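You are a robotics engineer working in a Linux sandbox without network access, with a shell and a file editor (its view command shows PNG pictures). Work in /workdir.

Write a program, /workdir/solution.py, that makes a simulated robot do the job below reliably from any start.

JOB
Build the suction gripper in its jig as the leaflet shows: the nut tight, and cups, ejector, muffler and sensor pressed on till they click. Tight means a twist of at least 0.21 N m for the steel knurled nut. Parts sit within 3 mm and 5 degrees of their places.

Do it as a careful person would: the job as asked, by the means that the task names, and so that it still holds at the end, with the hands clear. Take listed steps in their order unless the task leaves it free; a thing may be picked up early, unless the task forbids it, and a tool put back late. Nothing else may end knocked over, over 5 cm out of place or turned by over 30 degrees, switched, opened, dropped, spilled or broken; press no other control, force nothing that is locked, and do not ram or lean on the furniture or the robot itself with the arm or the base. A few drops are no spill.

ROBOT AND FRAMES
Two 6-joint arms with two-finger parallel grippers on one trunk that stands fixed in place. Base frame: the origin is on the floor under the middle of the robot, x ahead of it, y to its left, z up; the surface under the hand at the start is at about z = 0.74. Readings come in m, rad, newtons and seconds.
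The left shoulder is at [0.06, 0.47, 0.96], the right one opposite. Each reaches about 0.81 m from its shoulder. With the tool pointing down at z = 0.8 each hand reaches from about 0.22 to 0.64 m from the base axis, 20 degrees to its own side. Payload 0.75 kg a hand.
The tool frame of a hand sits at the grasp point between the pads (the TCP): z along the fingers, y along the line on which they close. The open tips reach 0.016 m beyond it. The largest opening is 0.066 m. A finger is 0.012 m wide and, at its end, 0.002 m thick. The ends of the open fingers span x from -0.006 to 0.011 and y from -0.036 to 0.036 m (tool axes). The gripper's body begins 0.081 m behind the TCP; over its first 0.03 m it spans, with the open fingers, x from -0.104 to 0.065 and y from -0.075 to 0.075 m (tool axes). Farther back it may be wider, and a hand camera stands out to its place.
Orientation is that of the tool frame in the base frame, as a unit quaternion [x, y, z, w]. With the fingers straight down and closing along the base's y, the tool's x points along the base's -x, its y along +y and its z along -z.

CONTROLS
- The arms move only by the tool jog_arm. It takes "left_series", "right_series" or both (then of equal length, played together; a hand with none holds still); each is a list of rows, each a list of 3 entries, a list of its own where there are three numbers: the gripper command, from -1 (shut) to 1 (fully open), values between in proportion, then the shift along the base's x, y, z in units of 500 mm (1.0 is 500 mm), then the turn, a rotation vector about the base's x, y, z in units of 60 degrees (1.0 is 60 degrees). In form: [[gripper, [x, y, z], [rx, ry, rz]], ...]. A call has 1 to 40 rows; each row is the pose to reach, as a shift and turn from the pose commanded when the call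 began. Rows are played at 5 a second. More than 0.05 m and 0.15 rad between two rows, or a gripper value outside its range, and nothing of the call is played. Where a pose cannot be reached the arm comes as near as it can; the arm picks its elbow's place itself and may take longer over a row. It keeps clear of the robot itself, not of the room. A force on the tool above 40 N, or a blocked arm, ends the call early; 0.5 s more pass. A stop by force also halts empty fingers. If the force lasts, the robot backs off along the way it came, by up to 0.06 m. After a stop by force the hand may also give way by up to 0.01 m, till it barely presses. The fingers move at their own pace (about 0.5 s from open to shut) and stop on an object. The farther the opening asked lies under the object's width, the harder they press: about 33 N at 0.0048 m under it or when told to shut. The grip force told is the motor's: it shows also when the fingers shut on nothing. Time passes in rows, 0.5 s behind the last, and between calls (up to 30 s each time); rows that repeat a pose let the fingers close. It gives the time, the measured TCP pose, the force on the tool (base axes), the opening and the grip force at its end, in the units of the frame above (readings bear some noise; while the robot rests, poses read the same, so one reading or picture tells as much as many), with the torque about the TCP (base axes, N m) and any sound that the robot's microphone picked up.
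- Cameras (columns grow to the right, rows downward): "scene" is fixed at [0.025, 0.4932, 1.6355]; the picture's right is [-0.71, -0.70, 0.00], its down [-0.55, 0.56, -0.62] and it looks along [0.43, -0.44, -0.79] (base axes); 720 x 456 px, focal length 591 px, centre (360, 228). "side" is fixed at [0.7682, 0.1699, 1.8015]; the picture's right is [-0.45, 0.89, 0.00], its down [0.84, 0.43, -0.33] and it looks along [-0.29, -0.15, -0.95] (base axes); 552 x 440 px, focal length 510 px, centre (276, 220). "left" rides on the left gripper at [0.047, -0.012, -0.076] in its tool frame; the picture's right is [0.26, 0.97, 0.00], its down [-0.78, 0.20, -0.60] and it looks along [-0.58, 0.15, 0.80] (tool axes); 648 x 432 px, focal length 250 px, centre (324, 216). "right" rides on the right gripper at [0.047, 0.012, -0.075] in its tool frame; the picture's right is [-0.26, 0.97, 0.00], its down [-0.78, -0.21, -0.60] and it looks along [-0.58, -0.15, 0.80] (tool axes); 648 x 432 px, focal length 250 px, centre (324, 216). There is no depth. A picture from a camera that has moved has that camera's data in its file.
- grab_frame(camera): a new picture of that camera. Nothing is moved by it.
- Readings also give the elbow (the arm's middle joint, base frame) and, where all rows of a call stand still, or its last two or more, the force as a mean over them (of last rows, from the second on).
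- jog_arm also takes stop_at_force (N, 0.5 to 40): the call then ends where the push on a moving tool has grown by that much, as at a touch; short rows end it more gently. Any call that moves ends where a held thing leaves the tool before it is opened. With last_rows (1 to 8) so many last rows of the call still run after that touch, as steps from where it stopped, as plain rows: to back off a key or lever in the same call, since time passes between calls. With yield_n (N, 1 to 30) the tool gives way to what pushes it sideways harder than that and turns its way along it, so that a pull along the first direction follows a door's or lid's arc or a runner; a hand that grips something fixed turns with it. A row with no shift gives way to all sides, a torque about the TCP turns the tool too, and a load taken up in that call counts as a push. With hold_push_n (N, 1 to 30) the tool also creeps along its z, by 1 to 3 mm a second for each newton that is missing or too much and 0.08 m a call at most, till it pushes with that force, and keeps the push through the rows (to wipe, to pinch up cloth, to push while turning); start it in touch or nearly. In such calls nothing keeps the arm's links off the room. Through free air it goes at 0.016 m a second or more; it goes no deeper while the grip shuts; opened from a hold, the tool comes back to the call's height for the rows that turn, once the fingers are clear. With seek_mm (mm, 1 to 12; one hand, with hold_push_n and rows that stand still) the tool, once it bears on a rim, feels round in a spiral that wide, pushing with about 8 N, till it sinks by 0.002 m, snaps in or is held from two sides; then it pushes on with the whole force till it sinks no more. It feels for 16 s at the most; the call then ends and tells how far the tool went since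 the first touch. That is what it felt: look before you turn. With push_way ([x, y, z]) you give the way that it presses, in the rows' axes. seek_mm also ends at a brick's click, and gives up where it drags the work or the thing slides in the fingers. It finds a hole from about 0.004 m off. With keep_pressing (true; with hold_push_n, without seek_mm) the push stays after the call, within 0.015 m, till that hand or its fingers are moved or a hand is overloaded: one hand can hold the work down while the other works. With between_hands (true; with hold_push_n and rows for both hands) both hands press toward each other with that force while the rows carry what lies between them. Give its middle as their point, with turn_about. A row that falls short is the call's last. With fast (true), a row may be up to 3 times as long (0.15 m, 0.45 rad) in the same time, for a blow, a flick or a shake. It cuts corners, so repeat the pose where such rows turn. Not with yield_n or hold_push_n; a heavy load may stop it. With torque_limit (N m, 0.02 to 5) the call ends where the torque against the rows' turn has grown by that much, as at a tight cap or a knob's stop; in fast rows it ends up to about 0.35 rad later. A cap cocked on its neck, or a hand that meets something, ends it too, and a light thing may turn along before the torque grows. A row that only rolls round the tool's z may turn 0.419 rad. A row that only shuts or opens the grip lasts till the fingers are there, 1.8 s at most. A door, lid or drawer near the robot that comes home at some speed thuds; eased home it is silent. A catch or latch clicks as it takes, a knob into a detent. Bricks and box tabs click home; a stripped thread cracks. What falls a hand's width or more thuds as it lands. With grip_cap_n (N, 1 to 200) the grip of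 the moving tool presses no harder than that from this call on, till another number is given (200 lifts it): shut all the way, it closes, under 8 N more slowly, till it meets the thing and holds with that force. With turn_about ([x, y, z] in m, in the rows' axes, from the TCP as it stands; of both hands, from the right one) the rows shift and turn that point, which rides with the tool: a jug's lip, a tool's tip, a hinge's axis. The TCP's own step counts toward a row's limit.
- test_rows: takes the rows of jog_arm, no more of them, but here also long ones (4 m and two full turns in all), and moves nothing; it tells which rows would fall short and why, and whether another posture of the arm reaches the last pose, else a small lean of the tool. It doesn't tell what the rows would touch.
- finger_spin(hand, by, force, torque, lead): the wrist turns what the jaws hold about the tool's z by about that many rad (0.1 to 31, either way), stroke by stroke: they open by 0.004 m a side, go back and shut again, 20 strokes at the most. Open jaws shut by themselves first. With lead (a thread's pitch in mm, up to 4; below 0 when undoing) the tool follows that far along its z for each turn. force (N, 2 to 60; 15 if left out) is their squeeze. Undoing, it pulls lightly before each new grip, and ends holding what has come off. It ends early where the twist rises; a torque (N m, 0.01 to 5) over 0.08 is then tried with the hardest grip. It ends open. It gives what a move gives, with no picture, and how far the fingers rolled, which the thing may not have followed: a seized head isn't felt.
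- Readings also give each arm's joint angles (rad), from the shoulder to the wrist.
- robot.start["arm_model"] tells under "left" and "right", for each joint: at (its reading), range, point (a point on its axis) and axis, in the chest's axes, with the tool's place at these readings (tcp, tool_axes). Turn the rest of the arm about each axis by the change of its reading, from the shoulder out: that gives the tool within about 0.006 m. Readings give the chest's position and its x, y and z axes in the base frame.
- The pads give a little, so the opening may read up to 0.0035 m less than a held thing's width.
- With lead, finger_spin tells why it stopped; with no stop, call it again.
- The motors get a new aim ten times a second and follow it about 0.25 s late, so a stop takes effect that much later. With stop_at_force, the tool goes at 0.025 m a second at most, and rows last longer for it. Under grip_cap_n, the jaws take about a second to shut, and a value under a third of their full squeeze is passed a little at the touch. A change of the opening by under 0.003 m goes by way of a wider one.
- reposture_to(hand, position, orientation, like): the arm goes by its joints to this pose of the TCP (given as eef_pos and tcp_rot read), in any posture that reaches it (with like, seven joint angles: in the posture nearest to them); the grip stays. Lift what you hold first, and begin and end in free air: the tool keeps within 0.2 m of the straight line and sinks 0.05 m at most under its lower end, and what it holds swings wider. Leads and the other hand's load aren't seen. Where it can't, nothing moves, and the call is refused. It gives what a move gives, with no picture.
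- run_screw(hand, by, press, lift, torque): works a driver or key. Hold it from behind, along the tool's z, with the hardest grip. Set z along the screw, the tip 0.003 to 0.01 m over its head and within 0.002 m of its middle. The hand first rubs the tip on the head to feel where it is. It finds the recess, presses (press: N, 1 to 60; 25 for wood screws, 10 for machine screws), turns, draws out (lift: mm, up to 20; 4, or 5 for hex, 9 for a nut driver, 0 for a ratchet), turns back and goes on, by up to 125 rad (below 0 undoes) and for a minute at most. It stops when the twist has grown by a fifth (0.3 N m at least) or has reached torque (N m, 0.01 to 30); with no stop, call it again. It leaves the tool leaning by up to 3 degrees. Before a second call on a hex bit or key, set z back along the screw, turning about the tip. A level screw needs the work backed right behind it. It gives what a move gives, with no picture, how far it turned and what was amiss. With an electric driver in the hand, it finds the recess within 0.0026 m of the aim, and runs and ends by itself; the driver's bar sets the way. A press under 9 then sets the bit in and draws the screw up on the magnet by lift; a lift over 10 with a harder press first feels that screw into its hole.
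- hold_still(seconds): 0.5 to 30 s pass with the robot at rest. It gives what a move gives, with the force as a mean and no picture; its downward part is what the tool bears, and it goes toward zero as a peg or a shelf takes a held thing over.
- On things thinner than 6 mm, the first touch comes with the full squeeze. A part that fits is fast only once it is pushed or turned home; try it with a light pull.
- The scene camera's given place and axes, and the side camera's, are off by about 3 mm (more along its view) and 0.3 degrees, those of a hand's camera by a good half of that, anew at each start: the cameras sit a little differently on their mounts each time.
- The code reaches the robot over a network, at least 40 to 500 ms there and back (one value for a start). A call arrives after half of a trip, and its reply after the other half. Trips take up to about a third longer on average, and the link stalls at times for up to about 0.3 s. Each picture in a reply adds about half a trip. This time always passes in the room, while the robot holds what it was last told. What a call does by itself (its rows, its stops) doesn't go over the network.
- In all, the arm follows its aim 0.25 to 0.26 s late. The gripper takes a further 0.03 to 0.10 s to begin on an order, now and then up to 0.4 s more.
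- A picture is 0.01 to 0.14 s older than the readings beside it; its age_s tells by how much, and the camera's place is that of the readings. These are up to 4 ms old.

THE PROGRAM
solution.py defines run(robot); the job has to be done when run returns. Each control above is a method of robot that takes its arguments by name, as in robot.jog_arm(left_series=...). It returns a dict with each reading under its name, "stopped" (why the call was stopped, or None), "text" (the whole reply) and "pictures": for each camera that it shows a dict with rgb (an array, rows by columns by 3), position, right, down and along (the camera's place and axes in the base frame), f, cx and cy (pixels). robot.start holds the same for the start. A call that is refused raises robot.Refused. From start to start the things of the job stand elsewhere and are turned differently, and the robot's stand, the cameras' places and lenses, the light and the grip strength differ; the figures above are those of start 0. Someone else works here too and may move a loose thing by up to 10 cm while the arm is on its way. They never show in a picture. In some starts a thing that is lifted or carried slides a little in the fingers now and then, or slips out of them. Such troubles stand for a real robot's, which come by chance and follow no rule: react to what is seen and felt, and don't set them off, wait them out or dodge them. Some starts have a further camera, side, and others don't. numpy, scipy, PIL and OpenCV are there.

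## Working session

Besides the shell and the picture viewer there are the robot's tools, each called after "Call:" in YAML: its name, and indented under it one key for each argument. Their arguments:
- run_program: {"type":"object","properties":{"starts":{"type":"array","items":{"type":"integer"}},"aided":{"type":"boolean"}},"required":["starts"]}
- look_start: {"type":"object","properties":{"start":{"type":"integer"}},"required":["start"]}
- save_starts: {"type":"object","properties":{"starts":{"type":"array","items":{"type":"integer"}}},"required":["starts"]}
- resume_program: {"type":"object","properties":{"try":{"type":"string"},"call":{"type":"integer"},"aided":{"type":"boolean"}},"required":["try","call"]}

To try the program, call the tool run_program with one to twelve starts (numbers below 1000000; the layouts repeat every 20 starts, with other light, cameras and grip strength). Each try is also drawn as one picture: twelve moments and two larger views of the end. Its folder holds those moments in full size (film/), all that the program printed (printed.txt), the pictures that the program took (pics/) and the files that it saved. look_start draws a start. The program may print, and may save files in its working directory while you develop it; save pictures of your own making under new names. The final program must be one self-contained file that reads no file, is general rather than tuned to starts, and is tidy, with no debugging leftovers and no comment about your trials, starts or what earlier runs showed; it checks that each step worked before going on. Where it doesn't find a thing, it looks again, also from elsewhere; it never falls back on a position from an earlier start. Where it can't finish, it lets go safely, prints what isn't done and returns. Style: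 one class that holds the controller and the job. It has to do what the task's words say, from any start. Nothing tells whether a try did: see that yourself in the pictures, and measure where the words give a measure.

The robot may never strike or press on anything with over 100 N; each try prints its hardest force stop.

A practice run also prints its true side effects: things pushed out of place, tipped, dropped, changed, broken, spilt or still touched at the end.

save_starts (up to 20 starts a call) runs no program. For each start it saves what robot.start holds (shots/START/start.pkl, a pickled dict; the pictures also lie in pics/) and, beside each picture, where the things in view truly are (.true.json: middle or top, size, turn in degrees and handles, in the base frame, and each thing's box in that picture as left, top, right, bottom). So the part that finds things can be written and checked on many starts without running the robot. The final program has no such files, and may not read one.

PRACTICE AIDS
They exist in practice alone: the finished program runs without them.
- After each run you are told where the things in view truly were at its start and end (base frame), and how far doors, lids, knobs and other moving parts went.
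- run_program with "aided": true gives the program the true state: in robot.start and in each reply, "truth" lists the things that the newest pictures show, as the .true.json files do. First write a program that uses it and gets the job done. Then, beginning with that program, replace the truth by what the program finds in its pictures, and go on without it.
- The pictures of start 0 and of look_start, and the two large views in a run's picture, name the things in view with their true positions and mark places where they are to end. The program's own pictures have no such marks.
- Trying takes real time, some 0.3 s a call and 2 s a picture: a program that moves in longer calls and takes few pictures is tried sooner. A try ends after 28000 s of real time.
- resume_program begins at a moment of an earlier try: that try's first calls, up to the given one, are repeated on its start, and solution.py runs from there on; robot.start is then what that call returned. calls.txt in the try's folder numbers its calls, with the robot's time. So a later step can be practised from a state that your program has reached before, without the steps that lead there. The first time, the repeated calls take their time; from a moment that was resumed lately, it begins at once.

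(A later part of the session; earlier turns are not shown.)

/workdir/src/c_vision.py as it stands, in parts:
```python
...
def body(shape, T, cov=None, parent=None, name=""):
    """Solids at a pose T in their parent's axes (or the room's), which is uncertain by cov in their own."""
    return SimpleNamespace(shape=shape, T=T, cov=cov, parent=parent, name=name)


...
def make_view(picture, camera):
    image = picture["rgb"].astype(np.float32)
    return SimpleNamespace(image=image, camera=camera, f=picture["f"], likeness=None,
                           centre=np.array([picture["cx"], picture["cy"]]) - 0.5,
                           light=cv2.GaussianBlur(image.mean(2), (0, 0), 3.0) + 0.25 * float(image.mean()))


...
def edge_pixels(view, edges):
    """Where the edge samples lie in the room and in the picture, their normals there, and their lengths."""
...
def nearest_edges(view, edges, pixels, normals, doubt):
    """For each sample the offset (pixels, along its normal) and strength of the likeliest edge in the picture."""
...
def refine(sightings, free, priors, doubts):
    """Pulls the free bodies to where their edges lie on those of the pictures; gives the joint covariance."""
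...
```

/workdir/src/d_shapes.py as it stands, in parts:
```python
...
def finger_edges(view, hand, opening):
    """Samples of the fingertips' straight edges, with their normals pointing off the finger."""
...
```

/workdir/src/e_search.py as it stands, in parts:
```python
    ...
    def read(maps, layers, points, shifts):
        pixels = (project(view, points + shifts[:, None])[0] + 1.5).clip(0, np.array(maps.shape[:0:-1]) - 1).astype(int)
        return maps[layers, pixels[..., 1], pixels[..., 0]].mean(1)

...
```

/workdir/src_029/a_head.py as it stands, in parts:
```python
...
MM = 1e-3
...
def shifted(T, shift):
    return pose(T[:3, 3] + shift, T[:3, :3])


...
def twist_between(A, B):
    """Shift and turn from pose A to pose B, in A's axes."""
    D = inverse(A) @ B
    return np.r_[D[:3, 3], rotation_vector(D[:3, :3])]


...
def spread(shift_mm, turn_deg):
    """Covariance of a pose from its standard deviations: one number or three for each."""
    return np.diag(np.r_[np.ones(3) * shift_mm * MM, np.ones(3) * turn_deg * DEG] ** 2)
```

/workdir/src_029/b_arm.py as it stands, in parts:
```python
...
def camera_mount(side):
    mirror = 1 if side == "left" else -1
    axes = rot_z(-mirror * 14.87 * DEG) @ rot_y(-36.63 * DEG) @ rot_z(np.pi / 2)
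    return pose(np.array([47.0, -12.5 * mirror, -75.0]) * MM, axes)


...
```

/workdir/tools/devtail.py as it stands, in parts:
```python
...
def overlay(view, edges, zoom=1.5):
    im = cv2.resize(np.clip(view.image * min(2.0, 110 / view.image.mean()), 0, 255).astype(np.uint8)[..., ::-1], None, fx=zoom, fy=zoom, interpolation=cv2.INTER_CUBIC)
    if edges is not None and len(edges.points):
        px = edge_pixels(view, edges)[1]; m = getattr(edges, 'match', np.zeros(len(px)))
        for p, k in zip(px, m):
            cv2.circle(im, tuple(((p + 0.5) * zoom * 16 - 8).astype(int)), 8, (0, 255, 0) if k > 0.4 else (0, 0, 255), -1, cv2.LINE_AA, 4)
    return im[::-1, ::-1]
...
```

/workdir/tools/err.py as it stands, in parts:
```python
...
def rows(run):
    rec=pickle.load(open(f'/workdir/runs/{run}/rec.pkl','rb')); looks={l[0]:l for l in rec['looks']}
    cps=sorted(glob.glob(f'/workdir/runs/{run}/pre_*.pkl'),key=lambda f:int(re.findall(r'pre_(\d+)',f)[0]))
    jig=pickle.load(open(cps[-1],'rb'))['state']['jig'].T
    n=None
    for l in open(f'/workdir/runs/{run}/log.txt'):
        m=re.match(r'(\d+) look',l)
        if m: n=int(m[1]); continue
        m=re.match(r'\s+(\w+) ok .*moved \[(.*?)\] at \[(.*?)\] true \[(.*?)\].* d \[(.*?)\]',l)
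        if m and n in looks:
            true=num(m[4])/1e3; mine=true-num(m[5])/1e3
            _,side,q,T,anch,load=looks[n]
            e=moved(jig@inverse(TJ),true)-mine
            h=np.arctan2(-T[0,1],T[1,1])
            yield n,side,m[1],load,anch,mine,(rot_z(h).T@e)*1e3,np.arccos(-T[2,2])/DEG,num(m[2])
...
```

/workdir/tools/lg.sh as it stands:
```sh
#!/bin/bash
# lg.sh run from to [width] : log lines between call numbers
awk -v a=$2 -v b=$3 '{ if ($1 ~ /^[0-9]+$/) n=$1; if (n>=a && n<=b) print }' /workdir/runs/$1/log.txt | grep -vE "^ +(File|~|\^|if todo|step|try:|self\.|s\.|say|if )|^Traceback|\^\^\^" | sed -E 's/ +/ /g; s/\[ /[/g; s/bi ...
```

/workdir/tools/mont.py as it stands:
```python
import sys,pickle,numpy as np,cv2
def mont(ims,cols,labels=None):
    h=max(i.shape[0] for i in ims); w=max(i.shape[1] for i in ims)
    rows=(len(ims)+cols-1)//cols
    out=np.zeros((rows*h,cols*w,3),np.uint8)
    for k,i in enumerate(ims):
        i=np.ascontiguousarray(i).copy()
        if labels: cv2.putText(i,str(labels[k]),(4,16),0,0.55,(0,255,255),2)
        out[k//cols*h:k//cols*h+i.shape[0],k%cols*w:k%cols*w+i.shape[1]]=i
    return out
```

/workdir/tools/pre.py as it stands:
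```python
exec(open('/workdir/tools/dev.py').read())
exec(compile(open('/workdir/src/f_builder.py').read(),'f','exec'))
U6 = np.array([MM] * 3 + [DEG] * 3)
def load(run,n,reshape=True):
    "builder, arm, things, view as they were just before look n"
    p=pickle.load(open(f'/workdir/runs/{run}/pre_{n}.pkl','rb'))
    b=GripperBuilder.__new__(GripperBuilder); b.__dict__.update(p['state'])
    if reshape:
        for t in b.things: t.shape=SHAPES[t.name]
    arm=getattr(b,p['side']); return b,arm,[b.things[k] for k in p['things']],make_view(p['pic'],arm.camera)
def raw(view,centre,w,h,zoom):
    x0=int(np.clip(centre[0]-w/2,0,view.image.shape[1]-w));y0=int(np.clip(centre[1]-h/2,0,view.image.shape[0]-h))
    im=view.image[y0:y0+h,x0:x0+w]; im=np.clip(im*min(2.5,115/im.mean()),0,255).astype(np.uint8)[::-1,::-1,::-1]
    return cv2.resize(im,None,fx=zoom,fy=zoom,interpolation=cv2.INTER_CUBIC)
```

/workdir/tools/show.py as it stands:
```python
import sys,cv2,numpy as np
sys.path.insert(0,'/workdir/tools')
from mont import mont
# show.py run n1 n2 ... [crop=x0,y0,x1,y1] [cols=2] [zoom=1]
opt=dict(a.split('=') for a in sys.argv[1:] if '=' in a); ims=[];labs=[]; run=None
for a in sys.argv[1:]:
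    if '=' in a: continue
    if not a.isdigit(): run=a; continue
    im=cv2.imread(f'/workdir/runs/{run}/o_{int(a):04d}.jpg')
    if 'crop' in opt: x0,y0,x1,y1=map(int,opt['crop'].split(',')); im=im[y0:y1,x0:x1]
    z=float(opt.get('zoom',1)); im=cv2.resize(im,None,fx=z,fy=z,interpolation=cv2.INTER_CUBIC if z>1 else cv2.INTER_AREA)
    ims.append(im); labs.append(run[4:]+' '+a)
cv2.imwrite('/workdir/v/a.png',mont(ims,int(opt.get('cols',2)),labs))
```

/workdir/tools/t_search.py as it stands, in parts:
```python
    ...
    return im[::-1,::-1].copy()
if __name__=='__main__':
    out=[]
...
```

```bash
cd /workdir; cat > /tmp/a.py <<'E'
exec(open('/workdir/tools/pre.py').read())
ims=[]
for run,n in (('031_start100',132),('031_start100',150),('031_start100',127+1),('031_start101',0)):
    if n==0: continue
    b,arm,things,view=load(run,n)
    e=finger_edges(view,arm.hand,arm.opening)
    T0=arm.camera.T; arm.camera.cov=spread(2,0.17)
    im0=overlay(view,e,4,((324,200),220,200))
    refine([(view,e)],[arm.camera],[T0],(3,2,1.5,1,.8,.7,.7))
    print(n,arm.opening,twist_between(T0,arm.camera.T)/U6,(arm.camera.T[:3,3]-T0[:3,3])*1e3)
    ims.append(im0)
cv2.imwrite('/workdir/v/a.png',mont(ims[:2],2,['a','b']))
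E
python3 /tmp/a.py
```

```text
132 0.0297 [-0.042 -0.626  2.384 -0.008 -0.062  0.13 ] [-0.901  0.199  2.286]
150 0.03 [-0.889  0.857 -3.241  0.032 -0.023 -0.174] [ 0.983 -1.184 -3.108]
128 0.0653 [-1.008  1.053 -3.704  0.059  0.015 -0.304] [ 1.068 -1.332 -3.596]
```

View /workdir/v/a.png

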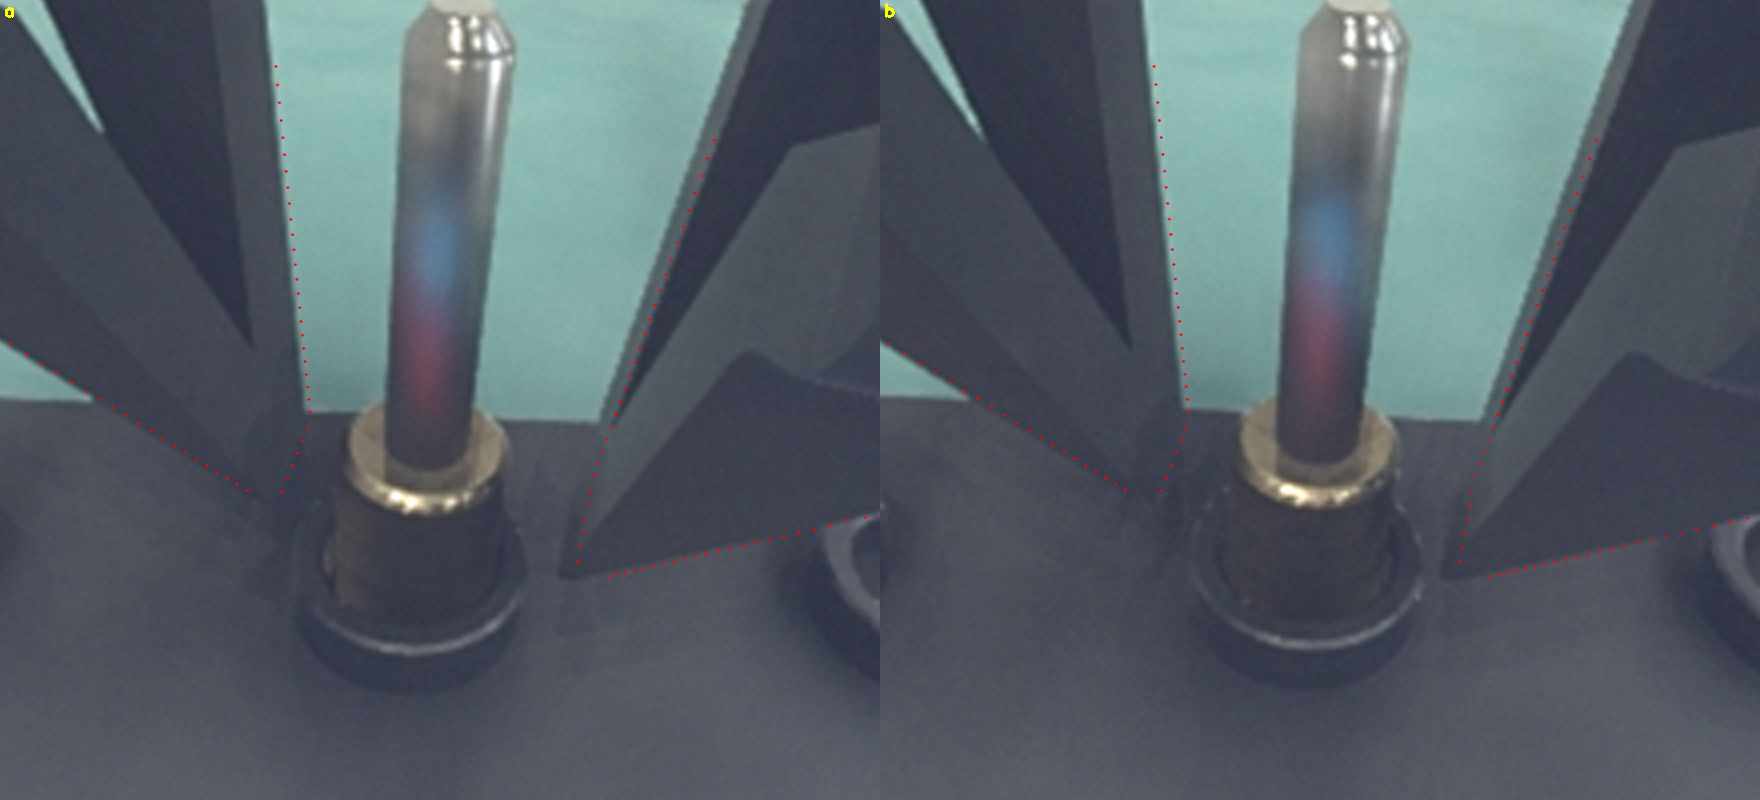

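```bash
cd /workdir; ls runs/031_start100/pics | head -12; head -20 runs/031_start100/log.txt | cut -c1-150; cat runs/031_start100/pics/$(ls runs/031_start100/pics | grep json | sed -n 5p) | head -c 600
```

```text
000_left.json
000_left.png
000_right.json
000_right.png
000_scene.json
000_scene.png
000_side.json
000_side.png
005_left.json
005_left.png
007_left.json
007_left.png
note doomed [3, 13, 16]
2 travel left tcp [364.5  431.66 952.39] q [-0.13 -0.1   2.06  0.    1.18 -0.12] miss [ 0.5  -0.83  1.39] t 4.9
3 jaws 36.0 -> 36.0 force 0.0
5 jaws 66.0 -> 66.0 force 0.0
mount left [1.78 0.1  2.4 ]
8 travel right tcp [ 363.79 -432.27  949.91] q [ 0.12 -0.1   2.06  0.    1.18  0.12] miss [-0.21  0.04 -1.09] t 14.2
9 jaws 36.0 -> 36.0 force 0.0
11 jaws 66.0 -> 66.1 force 0.1
mount right [ 0.1  -1.22 -1.08]
13 travel right tcp [ 363.31 -432.53  951.2 ] q [ 0.12 -0.1   2.06  0.    1.19  0.12] miss [-0.69 -0.22  0.2 ] t 19.4
14 travel left tcp [476.85  89.48 949.58] q [-0.74  0.63  1.02 -0.01  1.29  0.03] miss [ 0.96  0.49 -1.05] t 23.7
15 look left  hand [0. 0. 0. 0. 0. 0.] 
15 match jig [(0.79, [535.0, 36.0, 740.0], 0, 0), (0.48, [535.0, 36.0, 740.0], 180, 0), (0.3, [752.0, -124.0, 740.0], 175, 0)]
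16 travel left tcp [483.5   99.75 941.28] q [-0.72  0.62  1.06 -0.    1.25  0.02] miss [ 0.32 -0.6  -0.59] t 42.4
17 look left anch hand [ 4.52  2.23 -5.45  1.52 -1.39 -1.42] sup 0.81
18 travel left tcp [533.71 109.11 860.29] q [-0.57  0.79  1.09 -0.33  1.    0.96] miss [1.93 0.32 1.62] t 46.4
19 look left anch hand [ 2.34  0.39 -0.87  0.07  0.27 -0.17] sup 0.80
20 travel left tcp [465.18  58.08 855.98] q [-0.91  0.74  1.2   0.41  0.94 -0.95] miss [-0.47  0.6  -2.69] t 51.8
21 look left anch hand [-0.04 -1.28  0.58 -0.08 -0.16  0.24] sup 0.87
22 travel left tcp [362.83 431.48 950.67] q [-0.16 -0.08  2.05  0.03  1.2  -0.14] miss [-1.17 -1.02 -0.33] t 57.0
{"position": [0.3169, 0.4195, 1.0271], "right": [-0.2529, 0.9675, 0.0011], "down": [0.7739, 0.2016, 0.6004], "along": [0.5806, 0.1527, -0.7997], "f": 250.3, "cx": 324.0, "cy": 216.0, "age_s": 0.095}
```

```bash
cd /workdir; cat > tools/t_cal.py <<'E'
exec(open('/workdir/tools/pre.py').read())
import re,os
from PIL import Image
def cal_data(run):
    out={}; L=open(f'/workdir/runs/{run}/log.txt').read()
    js=re.findall(r'^(\d+) jaws [\d.]+ -> ([\d.]+)',L,re.M)[:4]
    if len(js)<4 or 'mount left' not in L: return out
    for k,side in enumerate(('left','right')):
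        out[side]=[]
        for n,o in js[2*k:2*k+2]:
            f=glob.glob(f'/workdir/runs/{run}/pics/{int(n)+2:03d}_{side}.png')
            if not f: return {}
            pic=json.load(open(f[0][:-3]+'json')); pic['rgb']=np.array(Image.open(f[0]).convert('RGB')); out[side].append((pic,float(o)*MM))
    return out
def setup(side,data):
    hand=body([],np.eye(4)); cam=body([],camera_mount(side),spread(2,0.17),hand); S=[]
    for pic,o in data:
        v=make_view(pic,cam); S.append((v,finger_edges(v,hand,o)))
    return cam,S
def score(S):
    t=[]
    for v,e in S:
        _,px,n,_=edge_pixels(v,e); off,st=nearest_edges(v,e,px,n,np.full(len(px),0.8)); t.append(np.mean(st**2/(st**2+0.035**2)*np.exp(-0.5*(off/0.6)**2)))
    return np.mean(t)
if __name__=='__main__':
  for run in sorted(os.listdir('/workdir/runs')):
    if run<'024' or not os.path.exists(f'/workdir/runs/{run}/log.txt'): continue
    for side,data in cal_data(run).items():
        cam,S=setup(side,data); T0=cam.T; res=[]
        for dz in (0,-4,-2,2,4):
            cam.T=shifted(T0,dz*MM*np.array([-0.35,0,1])); refine(S,[cam],[T0],(5,5,4,3,2,1.5,1,0.8,0.7,0.7) if dz==0 else (2,1.5,1.5,1,1,0.8,0.7,0.7,0.7))
            res.append((score(S),(cam.T[:3,3]-T0[:3,3])*1e3))
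        best=max(res,key=lambda r:r[0]); print(run,side,'%.2f'%res[0][0],res[0][1].round(1),'| best %.2f'%best[0],best[1].round(1),'<<<' if np.linalg.norm(best[1]-res[0][1])>0.7 else '')
E
python3 tools/t_cal.py
```

```text
(no output)
```

```bash
cd /workdir; ls runs/031_start100/pics | sed -n 9,24p | tr '\n' ' '; ls runs/031_start100/pics | wc -l; head -16 runs/031_start100/calls.txt | cut -c1-100
```

```text
005_left.json 005_left.png 007_left.json 007_left.png 012_right.json 012_right.png 014_right.json 014_right.png 018_left.json 018_left.png 021_left.json 021_left.png 023_left.json 023_left.png 026_left.json 026_left.png 574
1 0.8 s reposture_to
2 4.9 s jog_arm
3 6.3 s jog_arm
4 6.5 s grab_frame
5 8.0 s jog_arm
6 8.2 s grab_frame
7 9.1 s reposture_to
8 14.2 s jog_arm
9 15.7 s jog_arm
10 15.8 s grab_frame
11 17.4 s jog_arm
12 17.5 s grab_frame
13 19.4 s jog_arm
14 23.7 s jog_arm
15 23.8 s grab_frame
16 42.4 s jog_arm
```

```bash
cd /workdir; python3 - <<'E'
s=open('tools/t_cal.py').read()
s=s.replace("for n,o in js[2*k:2*k+2]:\n            f=glob.glob(f'/workdir/runs/{run}/pics/{int(n)+2:03d}_{side}.png')","for j,(n,o) in enumerate(js[2*k:2*k+2]):\n            f=sorted(glob.glob(f'/workdir/runs/{run}/pics/0??_{side}.png'))[1+j:]")
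open('tools/t_cal.py','w').write(s)
E
python3 tools/t_cal.py
```

```text
024_start12 left 0.83 [-1.1  0.2  1.4] | best 0.83 [-1.1  0.2  1.4] 
024_start12 right 0.84 [ 0.3  1.6 -0. ] | best 0.84 [ 0.3  1.6 -0. ] 
024_start3 left 0.79 [ 1.   0.  -1.6] | best 0.79 [ 1.   0.  -1.6] 
024_start3 right 0.94 [-0.7  0.5  2.6] | best 0.94 [-0.7  0.5  2.6] 
024_start5 left 0.86 [ 1.6 -1.1 -2.2] | best 0.86 [ 1.6 -1.1 -2.2] 
024_start5 right 0.95 [-1.3  0.1  0.7] | best 0.95 [-1.3  0.1  0.7] 
024_start7 left 0.70 [-0.   0.5 -2. ] | best 0.70 [-0.   0.5 -2. ] 
024_start7 right 0.94 [ 1.8  1.  -0.6] | best 0.94 [ 1.8  1.  -0.6] 
025_start12 left 0.83 [-1.1  0.2  1.4] | best 0.83 [-1.1  0.2  1.4] 
025_start12 right 0.84 [ 0.3  1.6 -0. ] | best 0.84 [ 0.3  1.6 -0. ] 
025_start3 left 0.77 [ 1.   0.  -1.6] | best 0.77 [ 1.   0.  -1.6] 
025_start3 right 0.96 [-0.5  0.5  2. ] | best 0.96 [-0.5  0.5  2. ] 
025_start5 left 0.92 [ 1.7 -1.3 -2.4] | best 0.92 [ 1.7 -1.3 -2.4] 
025_start5 right 0.94 [-1.4  0.1  0.8] | best 0.94 [-1.4  0.1  0.8] 
025_start7 left 0.69 [ 0.   0.5 -2.1] | best 0.69 [ 0.   0.5 -2.1] 
025_start7 right 0.91 [ 2.1  1.  -1.2] | best 0.91 [ 2.1  1.  -1.2] 
029_start10 left 0.92 [ 0.7  1.1 -1.3] | best 0.92 [ 0.7  1.1 -1.3] 
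029_start10 right 0.94 [-0.2  0.7 -1.8] | best 0.94 [-0.2  0.7 -1.8] 
029_start11 left 0.91 [-1.8 -1.3  1.6] | best 0.91 [-1.8 -1.3  1.6] 
029_start11 right 0.92 [ 2.9  1.5 -1.5] | best 0.92 [ 2.9  1.5 -1.5] 
029_start13 left 0.87 [0.2 1.2 0.7] | best 0.87 [0.2 1.2 0.7] 
029_start13 right 0.89 [0.2 0.3 1.1] | best 0.89 [0.2 0.3 1.1] 
029_start2 left 0.83 [-1.5  0.9 -0.7] | best 0.83 [-1.5  0.9 -0.7] 
029_start2 right 0.89 [ 2.  -0.4 -1.4] | best 0.89 [ 2.  -0.4 -1.4] 
029_start4 left 0.79 [-0.5  0.7  0.6] | best 0.79 [-0.5  0.7  0.6] 
029_start4 right 0.89 [-0.4  1.8  1. ] | best 0.89 [-0.4  1.8  1. ] 
029_start6 left 0.87 [ 0.8 -0.2 -0. ] | best 0.87 [ 0.8 -0.2 -0. ] 
029_start6 right 0.90 [ 0.5 -2.   0.9] | best 0.90 [ 0.5 -2.   0.9] 
029_start8 left 0.61 [-1.3  1.8 -0.3] | best 0.61 [-1.3  1.8 -0.3] 
029_start8 right 0.89 [-0.7 -0.2  1.7] | best 0.89 [-0.7 -0.2  1.7] 
029_start9 left 0.89 [0.6 1.2 0.8] | best 0.89 [0.6 1.2 0.8] 
029_start9 right 0.91 [ 1.3 -0.1  0.6] | best 0.91 [ 1.3 -0.1  0.6] 
030_start0 left 0.73 [-0.4 -0.1 -0.1] | best 0.73 [-0.4 -0.1 -0.1] 
030_start0 right 0.92 [ 1.4 -0.2  0.4] | best 0.92 [ 1.4 -0.2  0.4] 
030_start1 left 0.79 [-0.4  1.6 -1. ] | best 0.79 [-0.4  1.6 -1. ] 
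030_start1 right 0.92 [ 1.2 -0.9  0.4] | best 0.92 [ 1.2 -0.9  0.4] 
030_start14 left 0.88 [ 1.2 -0.  -0.9] | best 0.88 [ 1.2 -0.  -0.9] 
030_start14 right 0.97 [ 3.3 -0.4 -1. ] | best 0.97 [ 3.3 -0.4 -1. ] 
030_start15 left 0.77 [-1.6  0.4  0.7] | best 0.77 [-1.6  0.4  0.7] 
030_start15 right 0.93 [ 1.2  0.6 -0.5] | best 0.93 [ 1.2  0.6 -0.5] 
030_start16 left 0.74 [-1.6  0.6 -1. ] | best 0.74 [-1.6  0.6 -1. ] 
030_start16 right 0.90 [ 0.2 -1.7  1.2] | best 0.90 [ 0.2 -1.7  1.2] 
030_start17 left 0.85 [ 1.2  0.4 -1.1] | best 0.85 [ 1.2  0.4 -1.1] 
030_start17 right 0.95 [ 1.6  1.3 -1.9] | best 0.95 [ 1.6  1.3 -1.9] 
030_start18 left 0.83 [ 1.6  0.5 -1.1] | best 0.83 [ 1.6  0.5 -1.1] 
030_start18 right 0.94 [-0.1  1.2 -0.5] | best 0.94 [-0.1  1.2 -0.5] 
030_start2 left 0.83 [-1.5  0.9 -0.7] | best 0.83 [-1.5  0.9 -0.7] 
030_start2 right 0.91 [ 2.  -0.4 -1.2] | best 0.91 [ 2.  -0.4 -1.2] 
030_start3 left 0.78 [ 1.2 -0.  -1.9] | best 0.78 [ 1.2 -0.  -1.9] 
030_start3 right 0.91 [-0.5  0.4  2.1] | best 0.91 [-0.5  0.4  2.1] 
030_start5 left 0.92 [ 1.7 -1.3 -2.4] | best 0.92 [ 1.7 -1.3 -2.4] 
030_start5 right 0.95 [-1.5  0.   1. ] | best 0.95 [-1.5  0.   1. ] 
030_start7 left 0.70 [-0.   0.5 -2. ] | best 0.70 [-0.   0.5 -2. ] 
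030_start7 right 0.94 [ 1.8  1.  -0.6] | best 0.94 [ 1.8  1.  -0.6] 
030_start9 left 0.88 [0.6 1.2 0.7] | best 0.88 [0.6 1.2 0.7] 
030_start9 right 0.92 [ 1.3 -0.1  0.6] | best 0.92 [ 1.3 -0.1  0.6] 
031_start100 left 0.46 [1.8 0.1 2.4] | best 0.46 [0.9 0.2 2.4] <<<
031_start100 right 0.92 [ 0.1 -1.2 -1.1] | best 0.92 [ 0.1 -1.2 -1.1] 
031_start101 left 0.83 [-0.1  0.4  1.2] | best 0.83 [-0.1  0.4  1.2] 
031_start101 right 0.90 [ 0.1  0.9 -0.8] | best 0.90 [ 0.1  0.9 -0.8] 
031_start102 left 0.79 [ 2.5 -1.  -1.2] | best 0.79 [ 2.5 -1.  -1.2] 
031_start102 right 0.96 [-0.  -0.3  2.3] | best 0.96 [-0.  -0.3  2.3] 
031_start103 left 0.61 [0.9 0.7 2. ] | best 0.61 [0.9 0.7 2. ] 
031_start103 right 0.95 [ 2.  -0.1 -1.2] | best 0.95 [ 2.  -0.1 -1.2] 
031_start105 left 0.90 [-0.1 -1.2  0.7] | best 0.90 [-0.1 -1.2  0.7] 
031_start105 right 0.88 [ 2.8  1.  -2.8] | best 0.88 [ 2.8  1.  -2.8] 
031_start107 left 0.77 [ 0.8 -0.5  0.4] | best 0.77 [ 0.8 -0.5  0.4] 
031_start107 right 0.88 [ 1.4  1.8 -0.5] | best 0.88 [ 1.4  1.8 -0.5] 
031_start109 left 0.79 [-1.1 -0.3  1. ] | best 0.79 [-1.1 -0.3  1. ] 
031_start109 right 0.92 [-0.2  0.   1.1] | best 0.92 [-0.2  0.   1.1] 
031_start112 left 0.85 [ 1.5 -1.1 -2.5] | best 0.85 [ 1.5 -1.1 -2.5] 
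031_start112 right 0.94 [-0.   0.2  1.1] | best 0.94 [-0.   0.2  1.1] 
031_start113 left 0.86 [-1.1  0.7  0.9] | best 0.86 [-1.1  0.7  0.9] 
031_start113 right 0.93 [2.4 0.7 0.1] | best 0.93 [2.4 0.7 0.1] 
031_start114 left 0.86 [-0.6  1.   3.6] | best 0.86 [-0.6  1.   3.6] 
031_start114 right 0.91 [ 1.5  0.7 -1.3] | best 0.91 [ 1.5  0.7 -1.3] 
031_start116 left 0.74 [ 0.3  0.5 -0.4] | best 0.74 [ 0.3  0.5 -0.4] 
031_start116 right 0.93 [ 3.   0.4 -1.8] | best 0.93 [ 3.   0.4 -1.8] 
031_start19 left 0.74 [ 0.9  0.9 -1.1] | best 0.74 [ 0.9  0.9 -1.1] 
031_start19 right 0.88 [-1.8 -1.  -0.1] | best 0.88 [-1.8 -1.  -0.1] 
```

```bash
cd /workdir; cat > /tmp/a.py <<'E'
__name__='x'
exec(open('/workdir/tools/t_cal.py').read())
ims=[]
for run in ('031_start100','031_start103'):
    cam,S=setup('left',cal_data(run)['left']); refine(S,[cam],[cam.T],(5,5,4,3,2,1.5,1,0.8,0.7,0.7))
    for v,e in S: ims.append(overlay(v,e,2,((324,216),440,300)))
cv2.imwrite('/workdir/v/a.png',mont(ims,2,['a','b','c','d']))
E
python3 /tmp/a.py
```

```text
(no output)
```

View /workdir/v/a.png

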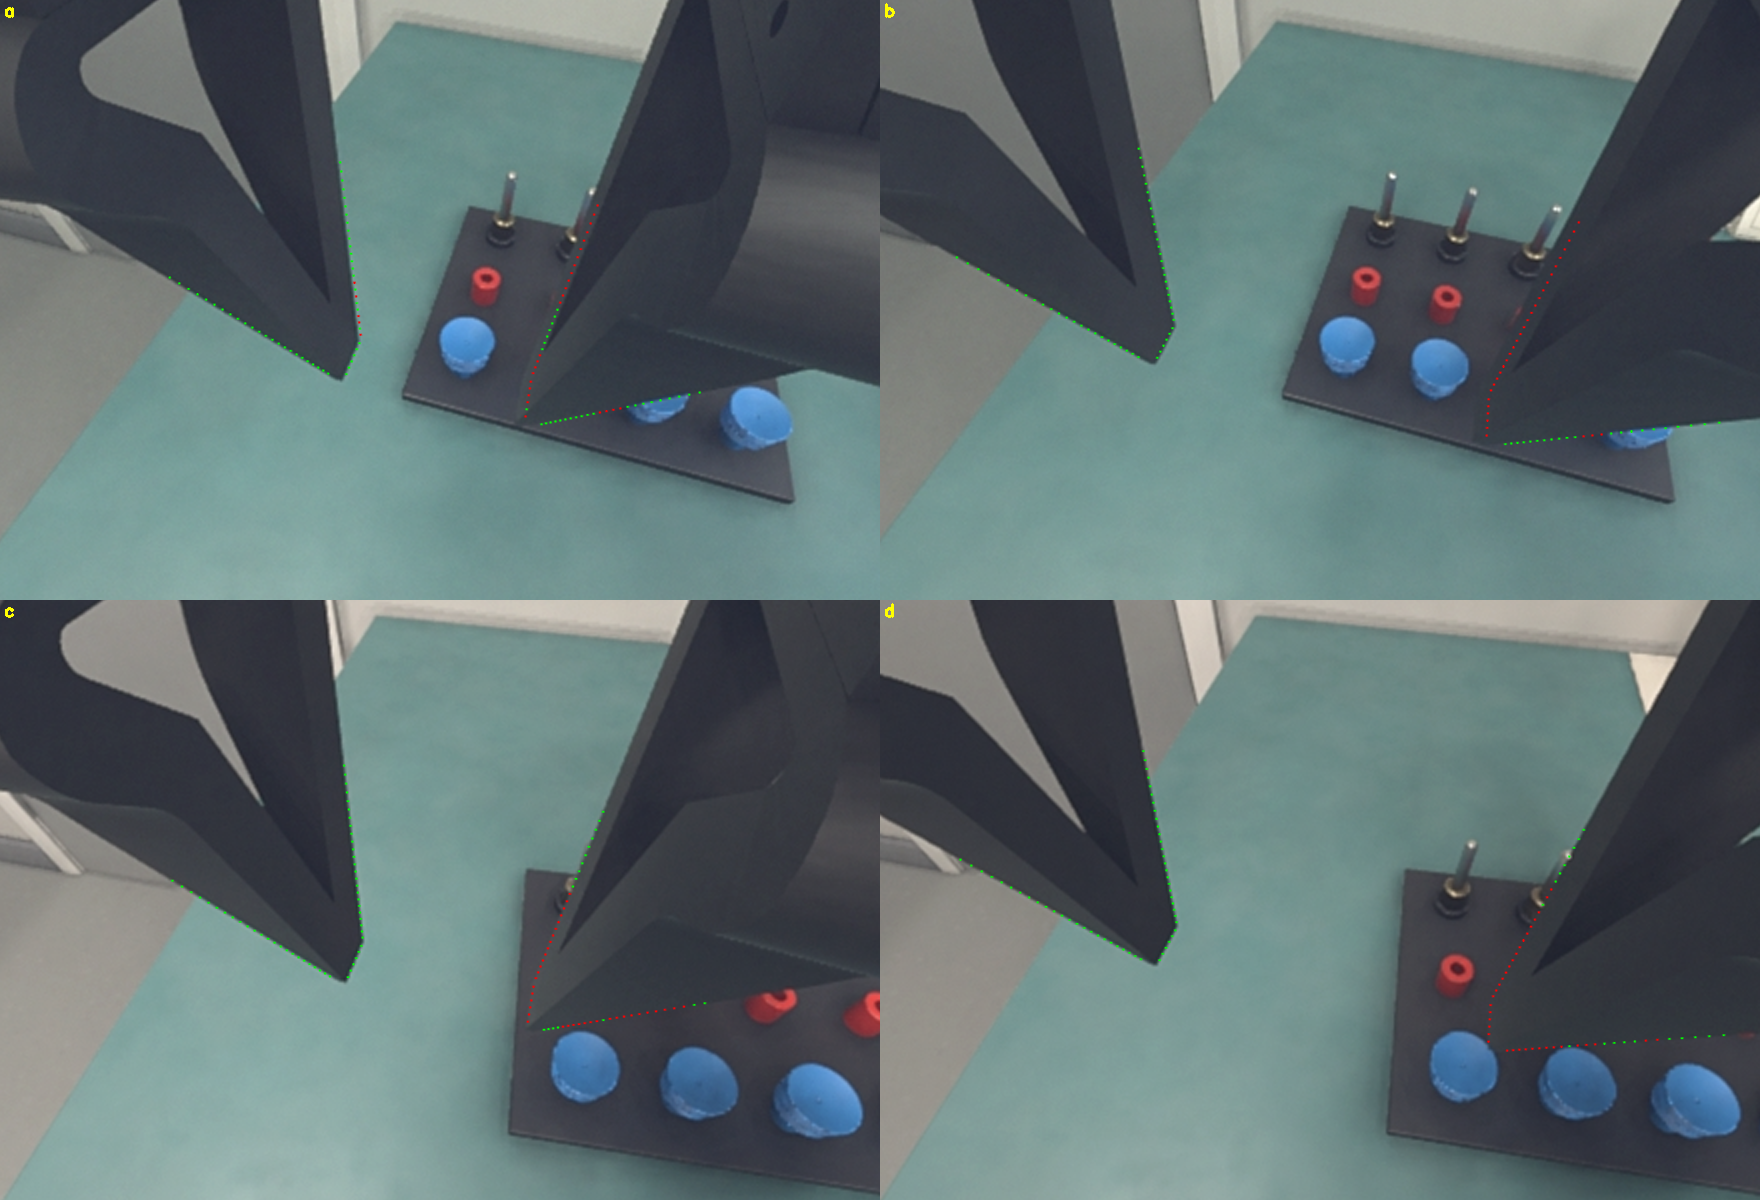

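```bash
cd /workdir; grep -E "boss yaw|note insert flange" runs/031_*/log.txt | sed -E 's/ +/ /g; s/runs.//; s/.log.txt//' | cut -c1-170; bash tools/lg.sh 031_start105 72 126 170 | grep -E "bear|flange ok|route|boss|nudge" | head -50
```

```text
031_start100:boss yaw in jig 62.66170770772172 true [470.38 -39.82 926. ] yaw 153.0 tilt 1 d [-0.3 -2.05 -2.13]
031_start100:note insert flange right True tries 1 end [ 0.7 0.2 -0. ] lean 0.3 call 68
031_start101:boss yaw in jig 64.46310340571613 true [470.6 38.2 930. ] yaw -26.0 tilt 0 d [ 0.22 -0.67 0.25]
031_start101:note insert flange left True tries 1 end [0.3 0. 0.9] lean 2.7 call 89
031_start102:boss yaw in jig 53.65552993629644 true [468.57 37.07 929. ] yaw -38.0 tilt 0 d [-0.74 -0.3 0.84]
031_start102:note insert flange left True tries 1 end [0.4 0.1 1. ] lean 2.8 call 72
031_start105:boss yaw in jig 71.9337496718493 true [468.38 39.67 927. ] yaw -20.0 tilt 1 d [-0.94 2.6 -1.68]
031_start105:note insert flange left False tries 4 end [ 2. 0.6 17.9] lean 2.4 call 124
031_start105:boss yaw in jig 88.34868338390966 true [466.73 43.82 926. ] yaw 268.0 tilt 0 d [ 0.33 3.35 -0.8 ]
031_start105:note insert flange left True tries 1 end [ 0.4 -0.2 0.2] lean 1.3 call 162
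031_start107:boss yaw in jig 6.059092619897726 true [467.14 37.55 929. ] yaw 5.0 tilt 0 d [-0.63 0.47 0.24]
031_start107:note insert flange left True tries 1 end [ 0.1 -0.3 0.6] lean 1.9 call 66
031_start109:boss yaw in jig 71.5496445122976 true [469.2 37.46 928. ] yaw -20.0 tilt 0 d [ 0.12 -0.08 -0.31]
031_start109:note insert flange left True tries 1 end [0.4 0.1 0.1] lean 0.4 call 91
031_start112:boss yaw in jig 12.906123628301557 true [471.68 -39.17 928. ] yaw 102.0 tilt 0 d [ 1.18 -1.08 -0.23]
031_start112:note insert flange right True tries 1 end [ 0.4 -0.2 0.4] lean 1.1 call 64
031_start113:boss yaw in jig 66.27057173294995 true [471.72 38.5 929. ] yaw -25.0 tilt 1 d [ 1.36 2.09 -1.31]
031_start113:note insert flange left True tries 1 end [0.1 0. 0.1] lean 0.5 call 64
031_start114:boss yaw in jig 1.2179967025847895 true [469.51 39.07 929. ] yaw 183.0 tilt 0 d [ 0.57 0.77 -0.31]
031_start114:note insert flange left True tries 1 end [0.5 0.2 0.1] lean 0.8 call 119
031_start116:boss yaw in jig 28.4118220746103 true [473.87 -39.07 929. ] yaw 118.0 tilt 0 d [2.21 0.05 0.75]
031_start116:note insert flange right True tries 1 end [ 0.5 -0. 0.1] lean 0.3 call 74
031_start19:boss yaw in jig 58.69711243298758 true [468.9 -40.82 927. ] yaw 149.0 tilt 1 d [-1.36 -2.19 -1.09]
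031_start19:note insert flange right True tries 1 end [ 0.9 0.2 -0. ] lean 0.4 call 72
route left flange 2.1 final tilt [34.01 34.] heading [-60. -49.84] to [534.39 19.82 750.] cpu 0.5
 flange ok [0.59] v1.0 moved [0.81 -0.23 0.04 -0.04 -0.09 0.] at [400.05 -69.3 739.9] true [399.93 -68.92 767.] yaw 11.0 tilt 0 d [-0.08 0.34 0.1]
 flange ok [0.53] v1.0 moved [0.21 0.02 0.02 -0.02 -0.1 0.] at [400.16 -69.47 739.92] true [399.93 -68.92 767.] yaw 11.0 tilt 0 d [-0.18 0.47 0.08]
78 nudge [1.22 1.85 2.03] -> [0.59 -0.75 0.63] want [0. 5. -1. -20. -12. 21.] got [0. 6. -2. -21. -13. 24.]
 flange ok [0.46] v1.0 moved [2.35 0.31 -0.03 0.01 0.05 0.] at [401.6 -71.35 739.89] true [399.93 -68.92 767.] yaw 11.0 tilt 0 d [-1.63 2.37 0.11]
81 nudge [-1.2 1.6 1.07] -> [-0.72 0.67 1.16] want [0. 8. -18. -3. 16. 2.] got [1. 5. -13. -7. 14. 7.]
 flange ok [0.48] v1.0 moved [0.26 0.47 -0.04 0.05 0.05 0.] at [402.14 -71.34 739.85] true [400.93 -69.01 767.] yaw 11.0 tilt 0 d [-1.16 2.3 0.15]
boss yaw in jig 71.9337496718493 true [468.38 39.67 927.] yaw -20.0 tilt 1 d [-0.94 2.6 -1.68]
 flange ok [0.65] v1.0 moved [-1.66 2.06 -1.53 -0.74 0.02 -0.01] at [527.48 35.13 792.33] true [528.25 35.58 819.] yaw -5.0 tilt 0 d [0.68 0.22 -0.33]
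 flange ok [0.68] v1.0 moved [-0.11 0.03 0.02 -0.01 0.11 0.] at [533.61 23.17 762.18] true [534.21 23.03 789.] yaw -5.0 tilt 1 d [0.52 -0.06 -0.18]
97 nudge [0.09 2.53 -0.82] -> [0.73 -0.85 1.29] want [0. 0. -1. -19. -6. 16.] got [0. 0. -2. -23. -7. 20.]
98 bear flange 2.4 [-0.1 -0. 14.3] -> [0.7 -0.8 7.8 -0.9 -0.1 0.1] F [2.1, -1.6, 8.3] 
99 bear flange 5.0 sway [0.7 -0.8 7.8] -> [0.9 -1. 7.3 -1.2 0.4 0.7] F [7.0, -3.6, 12.1] 
100 bear flange 6.0 sway [0.9 -1. 7.3] -> [0.5 -0.8 7.3 -1.2 1. 1.2] F [-4.8, 4.9, 10.8] 
 flange ok [0.65] v1.0 moved [-0.06 0.3 0.12 0.47 0.04 0.] at [534.06 19.93 757.23] true [534.95 19.96 784.] yaw -4.0 tilt 1 d [0.36 -0.22 -0.23]
 flange ok [0.62] v1.0 moved [0.05 -0.01 -0.02 0.01 -0.02 -0.] at [532.21 18.85 760.66] true [532.87 19.13 787.] yaw -5.0 tilt 1 d [0.63 0.3 -0.66]
104 nudge [-1.12 -2.42 -2.34] -> [0. -0.15 -1.7] want [0. -5. -1. 24. 6. -23.] got [0. -2. -2. 22. 6. -24.]
105 bear flange 2.4 [-1.2 1.2 11.3] -> [-0.6 -1. 8.5 0.2 0.1 0.4] F [-5.1, 4.1, 7.4] 
106 bear flange 5.0 sway [-0.6 -1. 8.5] -> [-0.9 -0.6 7.8 0. 0.6 0.9] F [7.3, -4.3, 9.7] 
107 bear flange 6.0 sway [-0.9 -0.6 7.8] -> [-2.9 -0.6 8.3 0.1 1.1 0.8] F [1.2, -0.5, 9.4] 
 flange ok [0.62] v1.0 moved [0.11 -0.82 0.28 -1.62 -0.2 -0.01] at [530.81 19.11 758.18] true [531.96 20.21 785.] yaw -5.0 tilt 2 d [0.64 0.46 -0.16]
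 flange ok [0.67] v1.0 moved [-0.01 -0.13 -0.01 -0.21 0.02 -0.] at [531.76 20.95 762.78] true [532.05 21.21 790.] yaw -5.0 tilt 1 d [0.2 0.28 0.22]
111 nudge [-1.37 0.86 -0.22] -> [0.9 0.95 1.01] want [0. -0. -1. 3. -6. -3.] got [0. -0. -3. 10. -4. -12.]
112 nudge [0.9 0.95 1.01] -> [-0.09 -1. 1.83] want [-0. -0. -0. -12. -0. 15.] got [-0. -0. -0. -16. -0. 20.]
113 bear flange 2.4 [-1.3 -0.8 14.8] -> [-0.3 -1. 8.5 -0.5 -0.2 0.6] F [-6.5, 5.4, 5.4] 
114 bear flange 5.0 sway [-0.3 -1. 8.5] -> [-0.8 0.1 7.6 -0.5 0.4 1.1] F [2.5, 0.4, 8.9] 
115 bear flange 6.0 sway [-0.8 0.1 7.6] -> [-2.3 0.7 8.1 -0.4 1.1 1.] F [-11.6, 8.8, 8.9] 
 flange ok [0.63] v1.0 moved [0.18 -1.1 0.34 -2.2 -0.4 -0.02] at [531.87 19.97 758.22] true [533.04 21.12 785.] yaw -5.0 tilt 3 d [0.72 0.02 -0.2]
 flange ok [0.65] v1.0 moved [-0.13 0.09 0.03 0.21 0.23 0.01] at [535.55 21.23 766.59] true [536.03 20.87 793.] yaw -6.0 tilt 1 d [0.35 -0.28 -0.59]
119 nudge [0.98 0.68 3.59] -> [0.64 -0.84 -0.53] want [0. 4. 7. -13. -14. 12.] got [0. 7. 3. -14. -14. 10.]
120 bear flange 2.4 [0.8 -0. 12.5] -> [2.6 -0.8 8.4 -0.5 -0. 0.1] F [5.5, -3.2, 7.4] 
121 bear flange 5.0 sway [2.6 -0.8 8.4] -> [1.3 -1. 7.8 -0.4 0.1 -0.] F [-11.8, 9.1, 6.9] 
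122 bear flange 6.0 sway [1.3 -1. 7.8] -> [-0.1 -1. 7.3 -0.5 0.4 -0.2] F [1.0, -2.2, 9.8] 
 flange ok [0.64] v1.0 moved [1.3 -0.69 0.73 -0.9 -2.34 -0.04] at [534.83 18.67 757.78] true [534.95 19.96 785.] yaw -7.0 tilt 2 d [0.95 0.6 0.24]
```

```bash
cd /workdir; grep -E "look|travel|route|checkpoint" runs/031_start19/log.txt | awk '{ if ($1 ~ /^[0-9]+$/) n=$1; if (n>=280 && n<=316) print }' | cut -c1-110 | sed -E 's/ +/ /g'; ls runs/031_start19/film | head -30
```

```text
280 travel right tcp [ 596.13 -295.18 848.2 ] q [ 0.32 0.61 1.47 -0.02 0.65 0.04] miss [-0.83 2.25 3.5 
281 look right hand [-0.21 -0.11 -0.42 -0.13 -0.1 0.04] sup 0.84
283 look right hand [-0.16 0. -0.34 0.04 0.07 -0.02] sup 0.81
286 look right hand [-0.07 -0. -0.18 0.03 0.1 -0.02] sup 0.87
289 look right hand [-0.12 0.05 -0.15 0.01 0.06 -0. ] sup 0.87
292 travel right tcp [490.36 -61.47 883.75] q [ 0.86 0.75 1.08 -0.37 1.08 0.99] miss [0.16 0.19 2.01] t 82
293 look right anch hand [ 0.96 -0.16 0.66 -0.04 -0.18 0.12] sup 0.82
295 look right anch hand [ 0.09 -0.15 0.01 0.12 -0.08 -0.09] sup 0.82
304 look right anch hand [-0.64 0.48 0.29 0.39 0.22 -0.01] sup 0.78
308 look right anch hand [-0.04 -0.41 -0. -0.29 0.07 0.09] sup 0.80
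=== checkpoint 6 309 clock 860.6 cpu 268 wall 1761
route left nut 3.0 final tilt [38. 38.] heading [-60. -44.89] to [534.99 28.32 800.5 ] cpu 0.4
311 travel right tcp [ 361.18 -431.12 951.76] q [ 0.13 -0.09 2.04 0.02 1.23 0.1 ] miss [-2.82 1.37 0.76
312 travel left tcp [364.04 -95.22 836.95] q [-1.08 0.76 1.3 0.03 0.41 -0.06] miss [-4.75 -2.53 4.81] t 
313 look left anch hand [-0.35 0.27 -0.96 0.11 0.05 0.04] sup 0.85
315 look left anch hand [-0.22 0.23 0.35 0.03 -0.06 -0.01] sup 0.85
=== checkpoint lost 316 clock 878.3 cpu 269 wall 1784
00_0s.png
01_55s.png
02_113s.png
03_299s.png
04_412s.png
05_598s.png
06_822s.png
07_1145s.png
08_1489s.png
09_1836s.png
10_2149s.png
11_2441s.png
```

View /workdir/runs/031_start19/film.png

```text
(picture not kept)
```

```bash
cd /workdir; bash tools/lg.sh 031_start19 313 316 170; bash tools/lg.sh 031_start105 353 357 170 | grep nut;  bash tools/lg.sh 031_start114 328 333 170 | grep nut; bash tools/lg.sh 031_start116 36 41 170 | grep flange; bash tools/lg.sh 031_start114 655 661 170 | grep sensor;  python3 tools/show.py 031_start19 313 315 031_start114 341 340 zoom=0.8
```

```text
313 look left anch hand [-0.35 0.27 -0.96 0.11 0.05 0.04] sup 0.85
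 nut ok [0.76] v1.0 moved [0.82 -0.83 -0. 0. -0. 0.] at [382.5 -118.1 740.09] true [383.15 -118.1 747.] yaw 29.0 tilt 0 d [0.65 -0. -0.59]
314 glide left by [13.12 -14.17 -55.94] miss [2.9 -1.45 3.95] qerr [2. -2. -6. 5. -2. -5.] F [3.9, -4.9, -0.2]
315 look left anch hand [-0.22 0.23 0.35 0.03 -0.06 -0.01] sup 0.85
 nut NOT SEEN [0.11] v1.0 moved [0. 0. 0. 0. 0. 0.] at [382.5 -118.1 740.09] true [377.95 -56.11 747.] yaw 27.0 tilt 0 d [-4.55 61.98 -0.59]
note pick nut False lean 0 call 315
note find_again nut call 315 RuntimeError: the nut was not where it should be true [377.95 -56.11 747.] yaw 27.0 tilt 0 d [-4.55 61.98 -0.59]
=== checkpoint lost 316 clock 878.3 cpu 269 wall 1784
 nut NOT SEEN [0.13] v1.0 moved [0. 0. 0. 0. 0. 0.] at [480.66 -212.53 740.07] true [481.71 -134.09 747.] yaw -11.0 tilt 0 d [1.05 78.44 -0.57]
note pick nut False lean 0 call 357
note find_again nut call 357 RuntimeError: the nut was not where it should be true [481.71 -134.09 747.] yaw -11.0 tilt 0 d [1.05 78.44 -0.57]
 nut ok [0.53] v1.0 moved [-1.79 -0.9 -0.03 0. 0. 0.] at [380.27 -1.49 739.97] true [380.51 -1.95 747.] yaw 14.0 tilt 0 d [0.24 -0.46 -0.47]
note set_down nut lean 0 ('seen', 0.53, array([-1.8, -0.9, -0. , 0. , 0. , 0.])) true [380.51 -1.95 747.] yaw 14.0 tilt 0 d [0.24 -0.46 -0.47] call 328
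route left nut 2.5 final tilt [30. 30.] heading [-60.05 -45.06] to [534.95 36.04 800.5] cpu 0.5
 nut ok [0.75] v1.0 moved [0.21 0.09 -0.03 -0.01 0.01 0.] at [380.45 -1.63 739.93] true [380.51 -1.95 747.] yaw 14.0 tilt 0 d [0.06 -0.32 -0.43]
 nut NOT SEEN [0.03] v1.0 moved [0. 0. 0. 0. 0. 0.] at [380.45 -1.63 739.93] true [348.52 -54.96 747.] yaw -14.0 tilt 0 d [-31.93 -53.33 -0.43]
note pick nut False lean 0 call 333
note find_again nut call 333 RuntimeError: the nut was not where it should be true [348.52 -54.96 747.] yaw -14.0 tilt 0 d [-31.93 -53.33 -0.43]
route right flange 6.1 final tilt [38. 38.] heading [-30. 44.96] to [527.43 36.34 750.] cpu 0.9
 flange NOT SEEN [0.02] v1.0 moved [0. 0. 0. 0. 0. 0.] at [480.73 -153.96 740.01] true [543.85 -205.07 767.] yaw 32.0 tilt 0 d [63.12 -51.11 -0.01]
note pick flange False lean 0 call 41
note find_again flange call 41 RuntimeError: the flange was not where it should be true [543.85 -205.07 767.] yaw 32.0 tilt 0 d [63.12 -51.11 -0.01]
route right sensor 11.3 relay tilt [14.02 14.] heading [25.93 60.] to [380. -0. 740.] cpu 1.4
 sensor NOT SEEN [0.11] v1.0 moved [0. 0. 0. 0. 0. 0.] at [472.22 -266.55 739.99] 
note pick sensor False lean 0 call 661
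note find_again sensor call 661 RuntimeError: the sensor was not where it should be [ WARN:0@0.023] global loadsave.cpp:275 findDecoder imread_('/workdir/runs/031_start114/o_0340.jpg'): can't open/read file: check file path/integrity
Traceback (most recent call last):
  File "/workdir/tools/show.py", line 11, in <module>
    z=float(opt.get('zoom',1)); im=cv2.resize(im,None,fx=z,fy=z,interpolation=cv2.INTER_CUBIC if z>1 else cv2.INTER_AREA)
                                   ~~~~~~~~~~^^^^^^^^^^^^^^^^^^^^^^^^^^^^^^^^^^^^^^^^^^^^^^^^^^^^^^^^^^^^^^^^^^^^^^^^^^^^
cv2.error: OpenCV(4.12.0) /io/opencv/modules/imgproc/src/resize.cpp:4208: error: (-215:Assertion failed) !ssize.empty() in function 'resize'
```

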